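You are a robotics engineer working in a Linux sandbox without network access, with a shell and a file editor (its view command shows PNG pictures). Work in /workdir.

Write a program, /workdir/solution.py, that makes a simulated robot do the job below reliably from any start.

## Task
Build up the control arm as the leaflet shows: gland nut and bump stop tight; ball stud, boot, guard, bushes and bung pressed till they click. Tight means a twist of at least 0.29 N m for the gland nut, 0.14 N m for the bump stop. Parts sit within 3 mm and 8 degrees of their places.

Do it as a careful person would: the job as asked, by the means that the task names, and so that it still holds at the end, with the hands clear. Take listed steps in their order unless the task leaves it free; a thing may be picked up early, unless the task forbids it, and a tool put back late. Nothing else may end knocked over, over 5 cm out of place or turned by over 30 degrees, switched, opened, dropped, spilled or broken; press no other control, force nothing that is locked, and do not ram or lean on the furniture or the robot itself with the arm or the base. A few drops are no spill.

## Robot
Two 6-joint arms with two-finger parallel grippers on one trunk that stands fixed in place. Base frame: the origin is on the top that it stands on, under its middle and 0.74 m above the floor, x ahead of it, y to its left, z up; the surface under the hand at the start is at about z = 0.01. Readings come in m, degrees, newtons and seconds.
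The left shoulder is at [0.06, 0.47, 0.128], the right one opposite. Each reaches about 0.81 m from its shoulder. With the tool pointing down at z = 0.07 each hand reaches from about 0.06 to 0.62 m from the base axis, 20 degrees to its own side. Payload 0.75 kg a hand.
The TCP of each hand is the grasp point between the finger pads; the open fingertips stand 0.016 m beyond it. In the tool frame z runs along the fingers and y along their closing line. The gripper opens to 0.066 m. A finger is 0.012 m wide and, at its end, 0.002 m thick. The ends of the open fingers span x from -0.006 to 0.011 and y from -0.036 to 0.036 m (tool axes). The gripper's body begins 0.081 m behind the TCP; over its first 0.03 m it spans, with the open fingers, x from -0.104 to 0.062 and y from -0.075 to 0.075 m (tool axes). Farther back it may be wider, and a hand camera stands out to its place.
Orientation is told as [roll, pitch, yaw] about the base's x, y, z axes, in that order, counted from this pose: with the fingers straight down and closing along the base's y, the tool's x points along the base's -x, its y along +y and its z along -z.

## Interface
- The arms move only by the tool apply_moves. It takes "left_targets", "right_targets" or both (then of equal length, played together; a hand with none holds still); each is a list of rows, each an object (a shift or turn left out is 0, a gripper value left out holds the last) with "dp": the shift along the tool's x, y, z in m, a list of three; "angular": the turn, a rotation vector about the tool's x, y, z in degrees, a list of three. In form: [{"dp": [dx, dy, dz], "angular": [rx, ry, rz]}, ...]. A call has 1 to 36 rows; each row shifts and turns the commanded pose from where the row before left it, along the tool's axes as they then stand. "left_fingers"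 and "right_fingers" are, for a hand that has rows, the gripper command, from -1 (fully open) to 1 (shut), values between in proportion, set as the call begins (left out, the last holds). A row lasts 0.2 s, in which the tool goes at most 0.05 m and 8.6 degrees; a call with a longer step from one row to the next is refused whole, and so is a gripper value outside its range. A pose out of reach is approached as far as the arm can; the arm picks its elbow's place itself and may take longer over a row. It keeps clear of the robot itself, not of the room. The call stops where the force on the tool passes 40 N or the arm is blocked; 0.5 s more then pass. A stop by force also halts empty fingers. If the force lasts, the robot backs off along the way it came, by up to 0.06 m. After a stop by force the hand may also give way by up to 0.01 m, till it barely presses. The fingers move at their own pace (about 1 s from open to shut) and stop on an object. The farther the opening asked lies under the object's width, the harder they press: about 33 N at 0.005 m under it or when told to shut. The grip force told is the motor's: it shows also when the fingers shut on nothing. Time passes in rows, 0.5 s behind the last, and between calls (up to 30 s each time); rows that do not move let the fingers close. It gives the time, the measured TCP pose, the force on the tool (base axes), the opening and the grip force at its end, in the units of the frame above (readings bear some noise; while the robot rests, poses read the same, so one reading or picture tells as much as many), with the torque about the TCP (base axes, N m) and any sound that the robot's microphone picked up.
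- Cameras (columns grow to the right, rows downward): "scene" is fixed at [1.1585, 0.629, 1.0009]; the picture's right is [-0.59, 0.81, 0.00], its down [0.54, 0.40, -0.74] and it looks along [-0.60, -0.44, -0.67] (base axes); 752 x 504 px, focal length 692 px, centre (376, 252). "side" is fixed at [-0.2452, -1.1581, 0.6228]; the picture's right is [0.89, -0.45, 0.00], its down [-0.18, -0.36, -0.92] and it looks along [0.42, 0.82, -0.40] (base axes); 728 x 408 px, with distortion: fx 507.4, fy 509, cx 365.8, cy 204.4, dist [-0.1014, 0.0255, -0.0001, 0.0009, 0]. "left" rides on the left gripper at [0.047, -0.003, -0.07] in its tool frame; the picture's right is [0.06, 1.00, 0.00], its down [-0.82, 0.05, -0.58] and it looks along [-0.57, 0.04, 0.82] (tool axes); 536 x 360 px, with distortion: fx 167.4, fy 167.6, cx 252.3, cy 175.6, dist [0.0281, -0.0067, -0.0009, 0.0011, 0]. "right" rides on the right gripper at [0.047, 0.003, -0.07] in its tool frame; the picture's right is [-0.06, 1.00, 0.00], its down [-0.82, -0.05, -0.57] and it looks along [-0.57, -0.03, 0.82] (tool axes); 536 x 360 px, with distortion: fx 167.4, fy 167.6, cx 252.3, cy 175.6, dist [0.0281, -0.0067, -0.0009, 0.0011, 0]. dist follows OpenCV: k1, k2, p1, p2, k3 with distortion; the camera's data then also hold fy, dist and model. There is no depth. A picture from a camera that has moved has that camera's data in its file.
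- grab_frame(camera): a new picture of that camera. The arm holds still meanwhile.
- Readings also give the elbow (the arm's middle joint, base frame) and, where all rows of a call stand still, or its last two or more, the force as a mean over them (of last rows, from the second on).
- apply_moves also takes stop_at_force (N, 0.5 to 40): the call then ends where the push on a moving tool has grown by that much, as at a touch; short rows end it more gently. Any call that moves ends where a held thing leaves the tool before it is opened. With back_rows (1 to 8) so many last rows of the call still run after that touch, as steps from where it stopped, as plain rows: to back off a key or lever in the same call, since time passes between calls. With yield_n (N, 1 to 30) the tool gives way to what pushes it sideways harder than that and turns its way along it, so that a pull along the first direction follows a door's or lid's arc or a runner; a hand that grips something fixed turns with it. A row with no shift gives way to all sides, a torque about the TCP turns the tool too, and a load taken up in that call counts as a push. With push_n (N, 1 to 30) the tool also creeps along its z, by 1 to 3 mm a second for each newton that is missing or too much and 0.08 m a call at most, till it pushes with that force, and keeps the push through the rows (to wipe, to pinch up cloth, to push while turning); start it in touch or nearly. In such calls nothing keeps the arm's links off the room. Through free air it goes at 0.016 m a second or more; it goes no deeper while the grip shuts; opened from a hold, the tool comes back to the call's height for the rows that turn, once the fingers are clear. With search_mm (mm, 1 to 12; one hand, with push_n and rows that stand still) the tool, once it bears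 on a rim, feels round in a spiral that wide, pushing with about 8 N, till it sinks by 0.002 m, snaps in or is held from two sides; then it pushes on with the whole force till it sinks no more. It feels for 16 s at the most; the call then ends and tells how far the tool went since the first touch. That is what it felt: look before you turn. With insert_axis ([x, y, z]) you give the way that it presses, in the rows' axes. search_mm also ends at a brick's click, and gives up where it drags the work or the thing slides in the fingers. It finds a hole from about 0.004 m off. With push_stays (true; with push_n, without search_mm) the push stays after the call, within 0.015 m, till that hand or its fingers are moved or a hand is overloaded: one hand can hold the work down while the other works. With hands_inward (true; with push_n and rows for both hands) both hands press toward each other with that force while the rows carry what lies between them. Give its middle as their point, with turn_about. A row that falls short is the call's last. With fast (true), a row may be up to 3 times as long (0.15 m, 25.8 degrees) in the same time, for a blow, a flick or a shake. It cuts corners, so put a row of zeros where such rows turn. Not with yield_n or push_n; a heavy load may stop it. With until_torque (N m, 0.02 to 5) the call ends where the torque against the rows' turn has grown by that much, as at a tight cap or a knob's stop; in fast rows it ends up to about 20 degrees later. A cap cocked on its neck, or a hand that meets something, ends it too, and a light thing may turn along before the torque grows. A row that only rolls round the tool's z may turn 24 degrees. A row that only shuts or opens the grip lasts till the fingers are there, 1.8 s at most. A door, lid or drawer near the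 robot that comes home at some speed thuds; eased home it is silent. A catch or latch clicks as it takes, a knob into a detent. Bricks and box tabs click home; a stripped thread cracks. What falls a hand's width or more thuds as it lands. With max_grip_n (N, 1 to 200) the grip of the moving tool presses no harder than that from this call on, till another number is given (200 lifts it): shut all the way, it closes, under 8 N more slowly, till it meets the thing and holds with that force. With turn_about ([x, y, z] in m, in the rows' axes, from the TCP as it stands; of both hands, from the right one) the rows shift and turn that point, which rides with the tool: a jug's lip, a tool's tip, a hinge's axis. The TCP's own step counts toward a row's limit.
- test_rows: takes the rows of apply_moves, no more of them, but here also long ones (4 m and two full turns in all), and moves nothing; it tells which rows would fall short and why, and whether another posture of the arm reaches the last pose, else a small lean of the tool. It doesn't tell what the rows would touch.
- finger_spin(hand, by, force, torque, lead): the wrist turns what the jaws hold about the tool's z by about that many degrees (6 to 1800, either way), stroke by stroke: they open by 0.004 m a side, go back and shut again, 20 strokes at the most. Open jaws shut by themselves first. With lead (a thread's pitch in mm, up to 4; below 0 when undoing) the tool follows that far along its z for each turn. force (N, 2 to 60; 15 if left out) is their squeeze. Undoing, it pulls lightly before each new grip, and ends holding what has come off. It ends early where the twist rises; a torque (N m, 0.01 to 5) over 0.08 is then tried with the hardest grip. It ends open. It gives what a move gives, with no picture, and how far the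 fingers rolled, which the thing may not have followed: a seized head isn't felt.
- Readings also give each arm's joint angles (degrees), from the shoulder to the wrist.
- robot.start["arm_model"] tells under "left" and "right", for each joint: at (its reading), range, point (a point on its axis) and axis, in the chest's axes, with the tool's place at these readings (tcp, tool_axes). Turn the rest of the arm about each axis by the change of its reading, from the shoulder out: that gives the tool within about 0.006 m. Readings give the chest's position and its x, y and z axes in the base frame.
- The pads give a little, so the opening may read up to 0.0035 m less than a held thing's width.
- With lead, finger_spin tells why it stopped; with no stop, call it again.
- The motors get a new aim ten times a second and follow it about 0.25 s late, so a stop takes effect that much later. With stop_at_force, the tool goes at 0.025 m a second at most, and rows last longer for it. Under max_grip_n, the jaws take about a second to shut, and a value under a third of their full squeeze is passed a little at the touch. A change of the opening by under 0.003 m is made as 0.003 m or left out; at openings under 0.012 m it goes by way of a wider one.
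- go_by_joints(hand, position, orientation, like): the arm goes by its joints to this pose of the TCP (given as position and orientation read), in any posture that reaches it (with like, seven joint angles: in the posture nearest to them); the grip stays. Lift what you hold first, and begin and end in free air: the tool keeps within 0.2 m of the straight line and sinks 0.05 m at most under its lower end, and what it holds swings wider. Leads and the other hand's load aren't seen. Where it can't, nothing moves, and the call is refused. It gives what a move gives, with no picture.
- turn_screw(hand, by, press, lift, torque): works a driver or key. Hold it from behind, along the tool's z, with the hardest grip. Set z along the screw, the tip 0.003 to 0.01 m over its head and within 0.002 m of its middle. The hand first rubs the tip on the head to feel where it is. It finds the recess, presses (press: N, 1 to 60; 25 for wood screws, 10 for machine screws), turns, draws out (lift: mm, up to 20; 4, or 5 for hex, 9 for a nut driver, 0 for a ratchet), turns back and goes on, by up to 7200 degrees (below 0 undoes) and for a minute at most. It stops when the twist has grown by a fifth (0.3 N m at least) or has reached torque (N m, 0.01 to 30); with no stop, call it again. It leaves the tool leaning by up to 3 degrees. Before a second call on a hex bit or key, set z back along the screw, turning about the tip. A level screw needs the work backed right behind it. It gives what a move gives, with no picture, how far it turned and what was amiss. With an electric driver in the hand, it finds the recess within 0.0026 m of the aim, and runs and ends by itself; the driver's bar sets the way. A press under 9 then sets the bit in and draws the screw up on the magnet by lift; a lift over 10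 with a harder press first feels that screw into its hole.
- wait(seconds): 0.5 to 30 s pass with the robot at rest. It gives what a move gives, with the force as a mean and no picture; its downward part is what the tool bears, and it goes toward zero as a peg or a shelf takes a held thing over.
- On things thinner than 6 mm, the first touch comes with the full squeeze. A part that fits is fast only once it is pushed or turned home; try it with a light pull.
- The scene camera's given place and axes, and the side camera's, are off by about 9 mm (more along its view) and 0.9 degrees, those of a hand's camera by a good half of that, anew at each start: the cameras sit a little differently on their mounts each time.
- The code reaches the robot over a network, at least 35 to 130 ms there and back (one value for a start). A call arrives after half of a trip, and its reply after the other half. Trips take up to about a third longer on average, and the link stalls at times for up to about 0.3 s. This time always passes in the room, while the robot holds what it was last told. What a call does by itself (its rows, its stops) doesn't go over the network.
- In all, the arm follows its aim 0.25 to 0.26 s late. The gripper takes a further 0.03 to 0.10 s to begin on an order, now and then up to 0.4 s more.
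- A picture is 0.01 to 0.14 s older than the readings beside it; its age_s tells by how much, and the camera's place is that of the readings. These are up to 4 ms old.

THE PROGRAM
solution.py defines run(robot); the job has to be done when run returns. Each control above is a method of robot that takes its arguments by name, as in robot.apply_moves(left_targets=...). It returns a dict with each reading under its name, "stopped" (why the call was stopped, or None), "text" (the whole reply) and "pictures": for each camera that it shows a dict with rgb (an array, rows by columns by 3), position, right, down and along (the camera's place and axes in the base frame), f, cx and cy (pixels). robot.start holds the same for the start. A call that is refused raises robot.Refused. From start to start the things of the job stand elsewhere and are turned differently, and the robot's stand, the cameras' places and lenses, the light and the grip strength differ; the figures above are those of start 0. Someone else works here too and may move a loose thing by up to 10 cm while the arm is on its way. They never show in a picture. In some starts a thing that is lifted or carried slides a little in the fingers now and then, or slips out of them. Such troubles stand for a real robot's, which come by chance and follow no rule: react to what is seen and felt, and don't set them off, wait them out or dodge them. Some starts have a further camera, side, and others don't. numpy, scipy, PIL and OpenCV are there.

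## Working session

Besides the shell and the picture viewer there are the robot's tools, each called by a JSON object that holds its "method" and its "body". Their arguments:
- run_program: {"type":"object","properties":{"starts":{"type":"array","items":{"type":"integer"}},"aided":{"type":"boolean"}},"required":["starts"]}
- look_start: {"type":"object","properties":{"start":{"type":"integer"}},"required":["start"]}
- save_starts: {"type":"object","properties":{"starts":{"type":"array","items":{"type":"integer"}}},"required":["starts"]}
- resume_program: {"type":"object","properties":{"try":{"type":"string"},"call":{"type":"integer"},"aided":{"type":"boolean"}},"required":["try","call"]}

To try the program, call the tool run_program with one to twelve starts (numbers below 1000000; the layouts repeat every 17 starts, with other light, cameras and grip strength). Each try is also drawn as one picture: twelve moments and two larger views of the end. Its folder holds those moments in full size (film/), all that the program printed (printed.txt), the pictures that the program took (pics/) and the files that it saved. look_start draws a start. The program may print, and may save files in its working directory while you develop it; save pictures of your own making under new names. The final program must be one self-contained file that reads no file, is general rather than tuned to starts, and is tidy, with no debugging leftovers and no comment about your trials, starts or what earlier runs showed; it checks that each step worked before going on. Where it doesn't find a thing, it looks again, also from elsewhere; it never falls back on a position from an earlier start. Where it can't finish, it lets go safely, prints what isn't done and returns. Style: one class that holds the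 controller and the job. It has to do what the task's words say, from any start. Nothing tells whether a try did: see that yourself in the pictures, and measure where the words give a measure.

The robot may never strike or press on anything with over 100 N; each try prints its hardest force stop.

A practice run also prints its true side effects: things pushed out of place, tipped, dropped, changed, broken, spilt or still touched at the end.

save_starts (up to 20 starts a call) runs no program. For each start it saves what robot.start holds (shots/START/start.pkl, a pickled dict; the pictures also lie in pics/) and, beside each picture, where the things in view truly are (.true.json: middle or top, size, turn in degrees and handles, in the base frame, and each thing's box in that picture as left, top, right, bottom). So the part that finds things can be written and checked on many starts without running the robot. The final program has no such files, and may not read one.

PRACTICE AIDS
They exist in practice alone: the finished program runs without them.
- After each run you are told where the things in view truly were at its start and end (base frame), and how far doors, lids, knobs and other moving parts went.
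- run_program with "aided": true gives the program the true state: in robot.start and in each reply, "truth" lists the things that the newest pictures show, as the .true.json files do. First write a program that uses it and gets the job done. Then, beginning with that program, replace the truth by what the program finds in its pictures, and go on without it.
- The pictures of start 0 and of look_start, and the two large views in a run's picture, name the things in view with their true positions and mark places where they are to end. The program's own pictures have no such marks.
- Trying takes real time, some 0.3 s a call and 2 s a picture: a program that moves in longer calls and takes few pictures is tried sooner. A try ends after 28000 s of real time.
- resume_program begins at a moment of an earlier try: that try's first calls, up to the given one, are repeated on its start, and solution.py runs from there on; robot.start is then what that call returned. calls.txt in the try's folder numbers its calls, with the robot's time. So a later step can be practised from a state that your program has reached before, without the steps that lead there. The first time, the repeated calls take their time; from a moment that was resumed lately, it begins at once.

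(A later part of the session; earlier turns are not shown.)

```bash
cd /workdir; cat src/20_vision.py src/40_finding.py
```

```text
# ---------------------------------------------------------------- pictures

OPPONENT = np.array([[0.33, 0.34, 0.33], [0.9, -0.9, 0], [-0.6, -0.6, 1.2]], np.float32)
DIRECTIONS = 16
NEAREST, FARTHEST = 0.005, 0.42


def make_view(picture):
    """A picture with its lens and its read pose, as brightness and two hues."""
    u, _, v = np.linalg.svd(np.c_[picture["right"], picture["down"], picture["along"]])
    rgb = np.asarray(picture["rgb"], np.float32)
    return SimpleNamespace(
        rgb=rgb, image=rgb @ OPPONENT.T, read=pose(picture["position"], u @ v),
        focal=np.array([picture["f"], picture.get("fy", picture["f"])]),
        centre=np.array([picture["cx"], picture["cy"]]) - 0.5,
        lens=np.array(picture.get("dist", np.zeros(5))),
        masked=np.zeros(rgb.shape[:2], bool), hidden=np.zeros(rgb.shape[:2], bool), slopes={}, tints=None)


def pixels(view, points):
    """Where points, given in the camera's axes, show in the picture."""
    depth = np.maximum(points[..., 2], 1e-3)
    x, y = points[..., 0] / depth, points[..., 1] / depth
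    k1, k2, p1, p2, k3 = view.lens
    r2 = np.minimum(x * x + y * y, 4.5)
    gain = 1 + r2 * (k1 + r2 * (k2 + r2 * k3)) + np.clip(2 * (p1 * y + p2 * x), -0.1, 0.1)
    return np.stack([x * gain + p2 * r2, y * gain + p1 * r2], -1) * view.focal + view.centre


def pixel_index(view, spots):
    """Rows and columns; spots outside fall on the picture's masked border."""
    rows, columns = view.masked.shape
    return (np.clip(spots[..., 1] + 0.5, 0, rows - 1).astype(int),
            np.clip(spots[..., 0] + 0.5, 0, columns - 1).astype(int))


def in_sight(view, spots):
    return ~view.masked[pixel_index(view, spots)]


def sample(image, spots):
    spots = spots.astype(np.float32)
    return cv2.remap(image, spots[..., 0], spots[..., 1], cv2.INTER_LINEAR,
                     borderMode=cv2.BORDER_REPLICATE)


def cover(view, bodies, margin):
    """The pixels that convex bodies (corners in the camera's axes) take up."""
    area = np.zeros(view.masked.shape, np.uint8)
    for corners in bodies:
        ahead, behind = corners[corners[:, 2] > NEAREST], corners[corners[:, 2] <= NEAREST, None]
        if len(ahead):
            cuts = ahead + (behind - ahead) * (ahead[:, 2:] - NEAREST) / (ahead - behind)[..., 2:]
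            spots = pixels(view, np.r_[ahead, cuts.reshape(-1, 3)])
            cv2.fillConvexPoly(area, cv2.convexHull(np.round(spots).astype(np.int32)), 1)
    return cv2.dilate(area, cv2.getStructuringElement(cv2.MORPH_ELLIPSE, (2 * margin + 1,) * 2)) > 0


def project_edges(view, points, tangents):
    """Edge points in the picture, and their outward normals there."""
    spots = pixels(view, points)
    along = unit(pixels(view, points + 1e-4 * tangents) - spots)
    return spots, np.stack([-along[..., 1], along[..., 0]], -1)


def find_edges(view, spots, normals, polarity, reach):
    """For each spot: how far along its normal the picture's edge lies, how clear
    it is, and whether it gets brighter there (polarity tells what is expected)."""
    steps = np.arange(-reach - 1, reach + 1.01, 0.5)
    lines = spots[:, None] + steps[:, None] * normals[:, None]
    sideways = (normals[:, ::-1] * [1, -1])[:, None]
    profile = sum(sample(view.image, lines + k * sideways) for k in (-1, 0, 1)) / 3
    change, places = profile[:, 3:] - profile[:, :-3], (steps[3:] + steps[:-3]) / 2
    slope = np.linalg.norm(change, axis=2)
    peaks = np.zeros_like(slope)
    peaks[:, 1:-1] = (slope[:, 1:-1] >= slope[:, :-2]) & (slope[:, 1:-1] > slope[:, 2:])
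    peaks *= np.where(polarity[:, None] * change[..., 0] < -0.3 * slope, 0.1, 1)
    contrast = slope / (30 + (profile[:, 3:, 0] + profile[:, :-3, 0]) / 2)
    merit = peaks * contrast / (contrast + 0.25) * np.exp(-0.8 * (places / reach) ** 2)
    rows, best = np.arange(len(spots)), np.clip(merit.argmax(1), 1, len(places) - 2)
    before, top, after = (slope[rows, best + k] for k in (-1, 0, 1))
    fine = np.clip(0.25 * (before - after) / np.minimum(before - 2 * top + after, -1e-6), -0.25, 0.25)
    strength = contrast[rows, best] ** 2
    return (places[best] + fine, peaks[rows, best] * strength / (strength + 0.08 ** 2),
            change[rows, best, 0] / (top + 1e-6))


def fit_outline(view, guess, outline, doubt, reach):
    """Moves a thing's pose in the camera's axes till its outline lies on edges.

    outline(eye) gives the edges seen from a point, doubt is the covariance of the
    guess in the thing's axes, reach the first search range in pixels. The result's
    support is the share of the outline in sight that lies on an edge.
    """
    prior = np.zeros((7, 7))
    prior[:6, :6], prior[6, 6] = np.linalg.inv(doubt), 1 / 0.12 ** 2
    found = SimpleNamespace(pose=guess, support=0.0, seen=0.0, count=0.0, knowledge=np.zeros((6, 6)))
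    rounds = 4 + int(4 * np.log(reach / 2))
    for width in np.r_[np.geomspace(reach, 2, rounds), 2]:
        edges = outline(inverse(found.pose)[:3, 3])
        spots, normals = project_edges(view, carry(found.pose, edges[:, :3]),
                                       edges[:, 3:6] @ found.pose[:3, :3].T)
        seen = in_sight(view, spots)
        if seen.sum() < 8:
            found.support = found.seen = found.count = 0.0
            break
        found.seen = edges[seen, 6].sum() / edges[:, 6].sum()
        edges, spots, normals = edges[seen], spots[seen], normals[seen]
        offsets, clarity, rising = find_edges(view, spots, normals, edges[:, 7], width)
        by_shift = np.stack([((pixels(view, carry(found.pose, edges[:, :3] + 1e-5 * axis)) - spots)
                              * normals).sum(1) / 1e-5 for axis in np.eye(3)], 1)
        slopes = np.c_[by_shift, np.cross(edges[:, :3], by_shift), rising]
        pull = prior @ np.r_[twist_of(inverse(guess) @ found.pose), 0]
        step = np.zeros(7)
        for scale in (1.0, 0.5, 0.25, 0.25):
            weights = clarity * edges[:, 6] / (1 + ((offsets - slopes @ step) / (scale * width)) ** 2)
            knowledge = (slopes.T * weights) @ slopes * (2 / width) ** 2
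            step = np.linalg.solve(knowledge + prior, slopes.T @ (weights * offsets) * (2 / width) ** 2 - pull)
        on_edge = (np.abs(offsets - slopes @ step) < np.clip(0.7 * MM * np.linalg.norm(by_shift, axis=1), 0.9, 1.5)) * np.minimum(2 * clarity, 1)
        found.pose, found.knowledge = found.pose @ nudge(step), knowledge[:6, :6]
        found.count = on_edge @ edges[:, 6]
        found.support = found.count / edges[:, 6].sum()
    return found


def slope_maps(view, slack):
    """For each direction: how clearly an edge runs within slack pixels, across which
    the picture gets brighter that way; then the same for edges of either kind."""
    if slack not in view.slopes:
        smooth = cv2.GaussianBlur(view.image, (0, 0), 0.9)
        across, down = cv2.Sobel(smooth, -1, 1, 0) / 8, cv2.Sobel(smooth, -1, 0, 1) / 8
        disc = cv2.getStructuringElement(cv2.MORPH_ELLIPSE, (2 * slack + 1,) * 2)
        maps = np.zeros((DIRECTIONS,) + view.masked.shape, np.uint8)
        for k in range(DIRECTIONS // 2):
            cos, sin = (np.float32(f(2 * np.pi * k / DIRECTIONS)) for f in (np.cos, np.sin))
            change = across * cos + down * sin
            slope = np.linalg.norm(change, axis=2)
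            clear = np.maximum(slope - 1.5 * np.linalg.norm(down * cos - across * sin, axis=2), 0)
            clear = clear / (clear + 0.02 * (30 + smooth[..., 0]))
            for index, sign in ((k, 1), (k + DIRECTIONS // 2, -1)):
                fitting = clear * (sign * change[..., 0] > -0.3 * slope) * ~view.masked
                maps[index] = 255 * cv2.GaussianBlur(cv2.dilate(fitting, disc), (0, 0), 0.6 * slack)
        view.slopes[slack] = np.r_[maps, np.maximum(maps, np.roll(maps, DIRECTIONS // 2, 0))]
    return view.slopes[slack]


def rate_places(view, edges, places, slack):
    """How well an outline matches at each of many poses: the summed edge clarity and
    the share of the outline that is in sight."""
    maps, weights, results = slope_maps(view, slack), edges[:, 6] / edges[:, 6].sum(), []
    for batch in np.array_split(inverse(view.camera) @ places, 1 + len(places) * len(edges) // 50000):
        turns = batch[:, :3, :3].transpose(0, 2, 1)
        spots, normals = project_edges(view, edges[:, :3] @ turns + batch[:, None, :3, 3], edges[:, 3:6] @ turns)
        angle = np.arctan2(normals[..., 1], normals[..., 0]) + np.pi * (edges[:, 7] < 0)
        layer = np.round(angle * DIRECTIONS / (2 * np.pi)).astype(int) % DIRECTIONS
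        rows, columns = pixel_index(view, spots)
        seen = ~view.masked[rows, columns]
        clarity = maps[layer + DIRECTIONS * (edges[:, 7] == 0), rows, columns] / 255
        results.append([(clarity * seen) @ weights, seen @ weights])
    return np.hstack(results)


def grid(*ranges):
    return np.stack(np.meshgrid(*ranges, indexing="ij"), -1).reshape(-1, len(ranges))


def best_places(places, scores, apart, count, least=0.0):
    """The indices of the best places that differ by more than apart in some coordinate."""
    chosen, scores = [], scores.copy()
    while len(chosen) < count and len(scores) and scores.max() > least:
        chosen.append(scores.argmax())
        scores[(np.abs(places - places[chosen[-1]]) < apart).all(1)] = 0
    return chosen


# ---------------------------------------------------------------- outlines
# An outline is an array of edge points. Its columns are the position, the tangent
# (anticlockwise round the thing as seen), a weight, and the polarity: 1 where the
# picture should be brighter outside, -1 where darker, 0 where either may be.

def edge_rows(points, tangents, weight, polarity):
    rows = np.empty((len(points), 8))
    rows[:, :3], rows[:, 3:6], rows[:, 6], rows[:, 7] = points, tangents, weight, polarity
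    return rows[rows[:, 6] > 0]


def line_edges(start, end, count, polarity, weight=1.0):
    start, end = np.asarray(start, float), np.asarray(end, float)
    return edge_rows(start + np.outer((np.arange(count) + 0.5) / count, end - start),
                     unit(end - start), weight, polarity)


def spokes(count):
    """Level unit vectors all round, and the tangents that go with them."""
    angles = np.arange(count) * 2 * np.pi / count
    outward = np.c_[np.cos(angles), np.sin(angles), np.zeros(count)]
    return outward, outward[:, [1, 0, 2]] * [-1, 1, 1]


def rounded(points, outward, upward, eye, radius):
    """Where the silhouette of a level edge runs if the edge is rounded off."""
    sight = unit(np.c_[((eye - points) * outward).sum(1), eye[2] - points[:, 2]])
    return points + radius * ((np.abs(sight[:, 1:]) - 1) * outward
                              + (np.abs(sight[:, :1]) - 1) * upward * Z_AXIS)


def post_edges(post, eye):
    """The edges of an upright cylinder, which may be bored."""
    outward, tangents = spokes(int(np.clip(post.radius / 0.6 / MM, 8, 40)))
    rim = post.centre + post.radius * outward
    near = ((eye - rim) * outward).sum(1) > 0
    edges = [edge_rows(rounded(rim + post.top * Z_AXIS, outward, 1, eye, post.rounding), tangents,
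                       np.where(near, post.near_weight, 1), np.where(near, -1, post.polarity)),
             edge_rows(rounded(rim + post.foot * Z_AXIS, outward, -1, eye, post.rounding), tangents,
                       near * post.foot_weight, post.polarity),
             edge_rows(post.centre + post.bore * outward + post.top * Z_AXIS, tangents,
                       0.5 * (post.bore > 0), 1)]
    away = (eye - post.centre) * [1, 1, 0]
    if np.linalg.norm(away) > 1.25 * post.radius and post.top - post.foot > 6 * MM:
        for side in (-1, 1):
            angle = side * np.arccos(post.radius / np.linalg.norm(away))
            flank = post.centre + post.radius * turn(Z_AXIS * angle) @ unit(away)
            ends = (flank + post.foot * Z_AXIS, flank + post.top * Z_AXIS)[::side]
            edges.append(line_edges(*ends, int((post.top - post.foot) / 0.005) + 1, post.polarity))
    return np.vstack(edges) * [1, 1, 1, 1, 1, 1, post.weight, 1]


def slab_edges(slab, eye):
    """The silhouette of a level slab: the foot of its near sides, the top of the far."""
    edges = [np.empty((0, 8))]
    for start, end, outward, count in zip(slab.corners, np.roll(slab.corners, -1, 0),
                                          slab.outward, slab.counts):
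        if count:
            near = (eye - start) @ outward > 0
            level = Z_AXIS * (slab.foot if near else slab.top)
            line = line_edges(start + level, end + level, count, 1 if near else slab.polarity)
            line[:, :3] = rounded(line[:, :3], outward, -1 if near else 1, eye, slab.rounding)
            edges.append(line)
    return np.vstack(edges)


def hides(solid, points, eye, margin=MM):
    """Which points a post or slab hides from the eye."""
    rays = eye - points
    levels = (np.array([[solid.foot + 0.5 * MM], [solid.top - 0.8 * MM]]) - points[:, 2]) / rays[:, 2]
    enter, leave = np.maximum(levels.min(0), 0), np.minimum(levels.max(0), 1)
    if hasattr(solid, "radius"):
        offset, run = (points - solid.centre)[:, :2], rays[:, :2]
        a, b = (run * run).sum(1) + 1e-12, (offset * run).sum(1)
        root = np.sqrt(np.maximum(b * b - a * ((offset * offset).sum(1) - (solid.radius + margin) ** 2), 0))
        return np.minimum(leave, (root - b) / a) > np.maximum(enter, -(root + b) / a)
    speed = rays @ solid.outward.T + 1e-12
    crossing = ((solid.corners * solid.outward).sum(1) + margin - points @ solid.outward.T) / speed
    return (np.minimum(leave, np.where(speed > 0, crossing, 1).min(1))
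            > np.maximum(enter, np.where(speed < 0, crossing, 0).max(1)))


def solids_outline(solids, eye):
    """The edges of posts and slabs that none of the others hides."""
    each = [(post_edges if hasattr(solid, "radius") else slab_edges)(solid, eye) for solid in solids]
    edges, owner = np.vstack(each), np.repeat(np.arange(len(each)), [len(e) for e in each])
    hidden = np.any([hides(solid, edges[:, :3], eye) & (owner != k) for k, solid in enumerate(solids)], 0)
    return edges[~hidden]


def turned_outline(kind, eye):
    """The silhouette and the visible rims of a turned part."""
    outward, tangents = spokes(48)
    radius, height = kind.profile.T
    run, rise = np.diff(kind.profile, axis=0).T
    # Each band's normal is (rise, -run); the foot and the top close the profile.
    normal = unit(np.r_[[[0, -1]], np.c_[rise, -run], [[0, 1]]])
    base = np.r_[kind.profile[:1], kind.profile]
    facing = normal[:, :1] * (outward @ eye - base[:, :1]) + normal[:, 1:] * (eye[2] - base[:, 1:]) > 0
    ring, spoke = np.nonzero(facing[:-1] != facing[1:])
    convex = normal[:-1, 0] * normal[1:, 1] - normal[:-1, 1] * normal[1:, 0] > 0
    points = [radius[ring, None] * outward[spoke] + height[ring, None] * Z_AXIS]
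    sense = np.sign((eye[2] - height[ring]) * (normal[ring, 0] + normal[ring + 1, 0])
                    - (outward[spoke] @ eye - radius[ring]) * (normal[ring, 1] + normal[ring + 1, 1]))
    edges = [edge_rows(points[0], tangents[spoke] * sense[:, None],
                       convex[ring] * radius[ring] / kind.radius, kind.polarity)]
    distance, bearing = np.hypot(*eye[:2]) + 1e-9, np.arctan2(eye[1], eye[0])
    for k in np.flatnonzero(rise > 0.9 * MM):
        cosine = (radius[k] + run[k] / rise[k] * (eye[2] - height[k])) / distance
        if abs(cosine) < 0.95:
            length = np.hypot(run[k], rise[k]) * np.sqrt(1 - cosine ** 2) * distance / np.linalg.norm(eye)
            share = length * 48 / (2 * np.pi * kind.radius)
            for side in (-1, 1):
                angle = bearing + side * np.arccos(cosine)
                ends = [(r * np.cos(angle), r * np.sin(angle), z) for r, z in kind.profile[k:k + 2]]
                edges.append(line_edges(*ends[::side], int(share) + 1, kind.polarity, share / (int(share) + 1)))
    for r, z, polarity, weight in kind.rims:
        # A rim of the profile counts here only where it is no silhouette.
        at = np.flatnonzero(np.hypot(radius - r, height - z) < 1e-6)
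        shown = facing[at[0]] & facing[at[0] + 1] if len(at) else (eye[2] - z) * (z - kind.height / 2) > 0
        edges.append(edge_rows(r * outward + z * Z_AXIS, tangents * np.sign(eye[2] - z),
                               shown * weight * r / kind.radius, polarity))
    edges = np.vstack(edges)
    if kind.mirror:
        edges[:, 6:] *= np.where(edges[:, 2:3] < kind.mirror, (0.5, 0), (2, 1))
    rays = eye - edges[:, :3]
    along = (kind.slices[:, 1] - edges[:, 2:3]) / (rays[:, 2:] + 1e-9)
    passing = np.hypot(edges[:, :1] + along * rays[:, :1], edges[:, 1:2] + along * rays[:, 1:2])
    return edges[~((along > 1e-3) & (passing < kind.slices[:, 0] - 0.1 * MM)).any(1)]


# ---------------------------------------------------------------- finding

TINTS = np.array([[1 / 3, 1 / 3, 1 / 3], [1, -1, 0], [0, -1, 1]], np.float32)


def tints(view):
    """Brightness, redness and blueness, as log ratios to the table's colour."""
    if view.tints is None:
        logs = np.log(view.rgb + 12)
        view.tints = (logs - np.median(logs[~(view.masked | view.hidden)][::7], 0)) @ TINTS.T
    return view.tints


def shows(view, points):
    """Where points of the room show in a view."""
    return pixels(view, carry(inverse(view.camera), points))


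def covered(view, points):
    spots = pixel_index(view, shows(view, points))
    return ~view.masked[spots] & ~view.hidden[spots] & (np.linalg.norm(points - view.camera[:3, 3], axis=-1) < FARTHEST)


def bare(view, points):
    """Which points a view shows with nothing but plain table round them."""
    busy = (slope_maps(view, 2).max(0) > 100) | (np.abs(tints(view)) > (0.45, 0.12, 0.2)).any(2) | view.masked
    room = cv2.distanceTransform(np.uint8(~busy), cv2.DIST_L2, 3)[pixel_index(view, shows(view, points))]
    return covered(view, points) & (room * carry(inverse(view.camera), points)[:, 2] > 0.016 * view.focal[0])


def tint_match(view, kind, place):
    """How well the colour at a place suits a kind, from 0 to 1."""
    spots = shows(view, carry(place, kind.paint))
    spots = spots[in_sight(view, spots)]
    if len(spots) < 3:
        return 0.5
    tint = np.median(sample(tints(view), spots[None])[0], 0)
    excess = (tint - np.clip(tint, *kind.tint)) / (0.3, 0.1, 0.2)
    return 1 / (1 + excess @ excess)


def thing_at(name, place, score, lift=0.0):
    """A thing and the post that it takes up; lift is how much higher it looked."""
    kind = KINDS[name]
    middle, points = carry(place, Z_AXIS * kind.height / 2), carry(place, circles(kind.profile))
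    radius = np.linalg.norm((points - middle)[:, :2], axis=1).max()
    return SimpleNamespace(name=name, kind=kind, pose=place, score=score, lift=lift, middle=middle,
                           post=post(*middle[:2] / MM, radius / MM, 0, points[:, 2].max() / MM))


def apart(one, other):
    return np.linalg.norm((one - other)[..., :2], axis=-1)


def likeliest(things, names):
    """The best things that don't overlap, as many of each as there are names."""
    kept, names = [], list(names)
    for thing in sorted(things, key=lambda thing: -thing.score):
        if not any(apart(thing.middle, other.middle) < 0.8 * (thing.kind.radius + other.kind.radius) for other in kept):
            kept.append(thing)
    return [thing for k, thing in enumerate(kept)
            if sum(other.name == thing.name for other in kept[:k]) < names.count(thing.name)]


def level(place, like):
    """A fitted place, set back to the height and the tilt of another."""
    swing = turn_vector(place[:3, :3] @ like[:3, :3].T)[2]
    return pose((*place[:2, 3], like[2, 3]), turn(Z_AXIS * swing) @ like[:3, :3])


def examine(views, name, place, shift=3):
    """Fits a kind within some mm of a place in each view, and scores how well it is borne out."""
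    kind, places, weights, scores = KINDS[name], [place], [1e-9], [0.0]
    middle = carry(place, Z_AXIS * kind.height / 2)
    swing = 0.01 if abs(place[2, 2]) > 0.99 else 8
    doubt = spread([shift, shift, 0.7], [0.2, 0.2, swing], inverse(place) @ pose(middle))
    for view in views:
        distance = np.linalg.norm(view.camera[:3, 3] - middle)
        if covered(view, place[:3, 3]):
            fit = fit_outline(view, inverse(view.camera) @ place, partial(turned_outline, kind), doubt,
                              2 + shift * MM * view.focal[0] / distance)
            places.append(view.camera @ fit.pose)
            weights.append((fit.seen / distance) ** 2)
            scores.append(fit.support * tint_match(view, kind, places[-1]) * min(0.4 + fit.seen, 1))
    seen = places[np.argmax(np.multiply(weights, scores))]
    return thing_at(name, level(seen, place), np.average(scores, weights=weights), seen[2, 3] - place[2, 3])


def find_things(views, points, wanted):
    """The likeliest places, among points, of things given by name and attitude."""
    middles = points + 6 * MM * Z_AXIS
    points = points[np.any([covered(view, middles) for view in views], 0)
                    & ~np.any([bare(view, middles) for view in views], 0)]
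    tiles = np.unique(np.floor(points / 0.06), axis=0, return_inverse=True)[1].ravel()
    ratings = np.zeros((len(wanted), len(points)))
    for tile in (tiles == number for number in np.unique(tiles)):
        centre = points[tile].mean(0)
        merits = [covered(view, points[tile]).mean() / np.linalg.norm(view.camera[:3, 3] - centre)
                  for view in views]
        nearest = [views[k] for k in np.argsort(merits)[-4:] if merits[k]]
        for rating, (name, attitude) in zip(ratings, wanted):
            sums = np.zeros((2, tile.sum()))
            for view in nearest:
                edges = turned_outline(KINDS[name], carry(inverse(attitude), view.camera[:3, 3] - centre))[::2]
                sums += rate_places(view, edges, shifted(attitude, points[tile]), 2)
            rating[tile] = sums[0] / (sums[1] + 0.3)
    found = []
    for name in dict(wanted):
        rows = np.flatnonzero([name == other for other, _ in wanted])
        for k in best_places(points, ratings[rows].max(0), 0.025, 8, 0.3):
            found.append(examine(views, name, pose(points[k]) @ wanted[rows[ratings[rows, k].argmax()]][1]))
    return [thing for thing in found if thing.score > 0.45]


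def find_leaflet(views):
    """The pose at which the leaflet's board lies best on the views' edges."""
    best = np.array([0.6, 0, 0])
    for counts, step, slack in (((16, 26, 6), 0.012, 4), ((5, 5, 4), 0.003, 2)):
        places = best + grid(*[np.arange(-n, n + 1) for n in counts]) * step * [1, 1, 4]
        matches, shares = sum(rate_places(view, LEAFLET_EDGES, level_poses(places), slack) for view in views)
        scores = matches / (shares + 0.5)
        best = places[scores.argmax()]
    return on_table(*best)
```

```bash
cd /workdir; ls dev runs; cat dev/w.py dev/build.py dev/lg dev/x5.py dev/sub.py
```

```text
dev:
ba1.py
ba2.py
base.py
build.py
data.py
e1.py
e2.py
e3.py
e4.py
finger.py
fixfit.py
geo.py
harness.py
kf1.py
kf2.py
kin.py
layouts.py
lg
lib.py
old_weight.py
show.py
sub.py
t_cal.py
t_col.py
t_cov.py
t_dbg.py
t_find.py
t_fric.py
t_inhand.py
t_kin.py
t_kin2.py
t_kin3.py
t_nest.py
t_obs.py
t_parts.py
t_plan.py
t_prof.py
t_ref.py
t_rob.py
t_stiff.py
t_stud.py
util.py
vw.py
w.py
x0.py
x1.py
x2.py
x3.py
x4.py
x5.py

runs:
002_start0
003_start0
004_start0
004_start17
005_start1
005_start10
005_start11
005_start12
005_start14
005_start16
005_start2
005_start4
005_start5
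005_start6
005_start8
005_start9
006_start4
007_start5
008_start5
009_start5
010_start5
011_start0
011_start11
011_start9
012_start0
# logging wrappers round the job's methods
import sys as _sys
def callers():
    f = _sys._getframe(); names = []
    while f:
        if 'self' in f.f_locals and isinstance(f.f_locals['self'], Job): names.append(f.f_code.co_name)
        f = f.f_back
    return '/'.join(n for n in names[::-1] if n not in ('build', 'do_step', 'play', 'move', 'act'))
def wrap(name, after=None, before=None):
    old = getattr(Job, name)
    def new(j, *a, **k):
        if before: before(j, *a, **k)
        r = old(j, *a, **k)
        if after: after(j, r, *a, **k)
        return r
    setattr(Job, name, new)
SEAT = [None]
def log_act(j, r, control, **k):
    arm = j.arms[0] if 'left_targets' in k or k.get('hand') == 'left' else j.arms[1]
    c = callers(); T = j.tool(arm) @ (arm.held if arm.held is not None else pose(FINGERTIP))
    if 'install' in c and SEAT[0] is not None and 'hover' not in c: T = inverse(SEAT[0]) @ T
    pr('  .', arm.hand[0], c, 'part' if arm.held is not None else 'tip', lean(T), 'w%.1f' % (j.opening(arm) * 1e3), 'F', r[arm.hand + '_ft_force'], {a: b for a, b in k.items() if a in ('push_n', 'search_mm')} or '', extra(r) or '')
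wrap('act', log_act)
def tru(name):
    return [(t['centre'], t['tilt']) for t in P.truth or [] if t['name'] == name]
def desc(t): return f"{t.name.split()[0][0]}{t.name.split()[-1]}({t.middle[0]:.3f},{t.middle[1]:.3f}{'' if t.pose[2, 2] > .99 else ',tilt%.0f' % (np.arccos(np.clip(t.pose[2, 2], -1, 1)) / DEG)}{'' if t.pose[2, 3] < .001 else ',z%.0f' % (t.pose[2, 3] * 1e3)}){t.score:.2f}"
OLD = []
def b_scan(j, *a, **k): OLD[:] = j.things
wrap('scan', lambda j, r, *a, **k: pr('scan +', *[desc(t) for t in j.things if not any(t is o for o in OLD)], '-', *[desc(t) for t in OLD if not any(t is o for o in j.things)]), b_scan)
wrap('survey', lambda j, r: pr('survey', tw(j.fixture), 'leaflet', tw(j.leaflet), *[(len(a.sightings), (a.errors[:6] / DEG).round(1)) for a in j.arms]))
wrap('plan', lambda j, r, t: pr('plan', desc(t), r.arm.hand, 'fit' if r.fitting else 'move', 'cost %.1f' % r.cost, 'lean %.0f' % (np.arccos(min(1, -r.grasp[2, 2])) / DEG), 'q', (arm_joints(r.arm.shoulder, t.pose @ r.grasp) / DEG).round()))
def a_hover(j, r, arm): SEAT[0] = r.copy(); pr('local', lean(inverse(raised(j.fixture @ pose(j.step.seat), .06)) @ r @ pose((0, 0, .06))), FITS[-1])
wrap('hover', a_hover)
FITS = []; POSES = []
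_fo = fit_outline
def fit_outline(*a):
    r = _fo(*a); FITS.append('%.2f/%.0f' % (r.support, r.count)); POSES.append(r.pose); del FITS[:-5], POSES[:-5]; return r
HELD = [None]
def b_past(j, arm, *a): HELD[0] = arm.held
def a_past(j, r, arm, *a):
    g = inverse(HELD[0]) @ pose(FINGERTIP)
    pr('inhand', *[(f, tw(pose(-FINGERTIP) @ arm.mount @ p @ g).tolist()) for f, p in zip(FITS[-2:], POSES[-2:])], 'grip', (carry(inverse(arm.held), FINGERTIP)[2] * 1e3).round(1),
       'at', carry(j.tool(arm) @ arm.held, Z_AXIS * j.step.kind.height / 2).round(3).tolist(), tru(j.step.name))
wrap('look_past', a_past, b_past)
def a_look(j, v, arm): P.log[-1].update(camera=v.camera, mount=arm.mount, held=arm.held, opening=v.opening, tag=callers(), step=len(STEPS) - len(j.todo), fixture=j.fixture, leaflet=j.leaflet)
wrap('look', a_look)
_ex = examine
def examine(*a, **k):
    r = _ex(*a, **k)
    if _sys._getframe(1).f_code.co_name == 'pick': pr('close', desc(r), 'lift %.1f' % (r.lift * 1e3), tru(r.name))
    return r
def b_step(j): SEAT[0] = None; checkpoint(j, 'STEP ' + j.step.name)
wrap('do_step', None, b_step)
_print = print
def print(*a, **k):
    _print(*a, **k)
    if 'file' not in k and P: pr('PRINT', *a)
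def exp(j): j.build()
import sys,glob,base64
src=''.join(open(f).read() for f in sorted(glob.glob('/workdir/src/[1-8]*.py')))
if len(sys.argv)==1: src+=open('/workdir/src/90_run.py').read()
else:
    src+=open('/workdir/dev/harness.py').read()+''.join(open('/workdir/dev/'+f).read() for f in sys.argv[1].split('+'))
    if len(sys.argv)>2: src+='\nBASE = '+sys.argv[3]+'\nSTATE = %r\n'%base64.b64encode(open(glob.glob(f'/workdir/runs/{sys.argv[2]}*/state_{sys.argv[3]}.pkl')[0],'rb').read())
compile(src,'solution.py','exec'); open('/workdir/solution.py','w').write(src)
#!/bin/bash
# lg run start from to [pattern]
awk -v a=$3 -v b=$4 '{n=substr($1,2)+0} n>=a && n<=b' /workdir/runs/$(printf %03d $1)_start$2/out.txt | sed 's/array//g; s/  */ /g; s/\[ /[/g; s/ \]/]/g; s/install\///' | grep -E "${5:-.}" | cut -c1-${W:-210}
def mv(j, arm, goal, pace, ease):
    a = j.read(arm); b = read_pose(arm.shoulder, arm.errors, goal); d = np.linalg.norm((b - a)[:3, 3])
    n = 1 + int(d / pace) if not ease else 2 + int(np.sqrt(d / pace))
    s = np.arange(n + 1) / n
    if ease: s = 1 - (1 - s) ** 2
    sw = turn_vector(a[:3, :3].T @ b[:3, :3])
    way = [pose(a[:3, 3] + k * (b - a)[:3, 3], a[:3, :3] @ turn(k * sw)) for k in s]
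    j.play(arm, [row_of(inverse(p) @ q) for p, q in zip(way, way[1:])])
def exp(j):
    arm = j.arms[0]
    for pos, yaw in (((0.33, 0.05, 0.11), -57), ((0.40, 0.45, 0.05), 0)):
        g = tool_pose(pos, yaw); j.travel(arm, raised(g, 0.06))
        for pace, ease in ((0.006, 0), (0.002, 0), (0.0008, 1), (0.0003, 1)):
            for rep in range(2):
                j.move(arm, pose((0.02 * rep - 0.01, 0.03 * rep - 0.015, 0.08)) @ g); j.move(arm, raised(g, 0.055)); E = []; t = j.readings['clock']
                for h in (35, 22, 12, 5, 0):
                    mv(j, arm, raised(g, h * MM), pace, ease); e = (j.tool(arm) - raised(g, h * MM))[:3, 3] * 1e3; E.append([np.hypot(*e[:2]), e[2]])
                pr(pace, ease, np.array(E).T.round(1).tolist(), round(j.readings['clock'] - t, 1))
def sub(f,*pairs):
    f='/workdir/'+f; s=open(f).read()
    for a,b in zip(pairs[::2],pairs[1::2]):
        assert a in s,(f,a); s=s.replace(a,b)
    open(f,'w').write(s)
```

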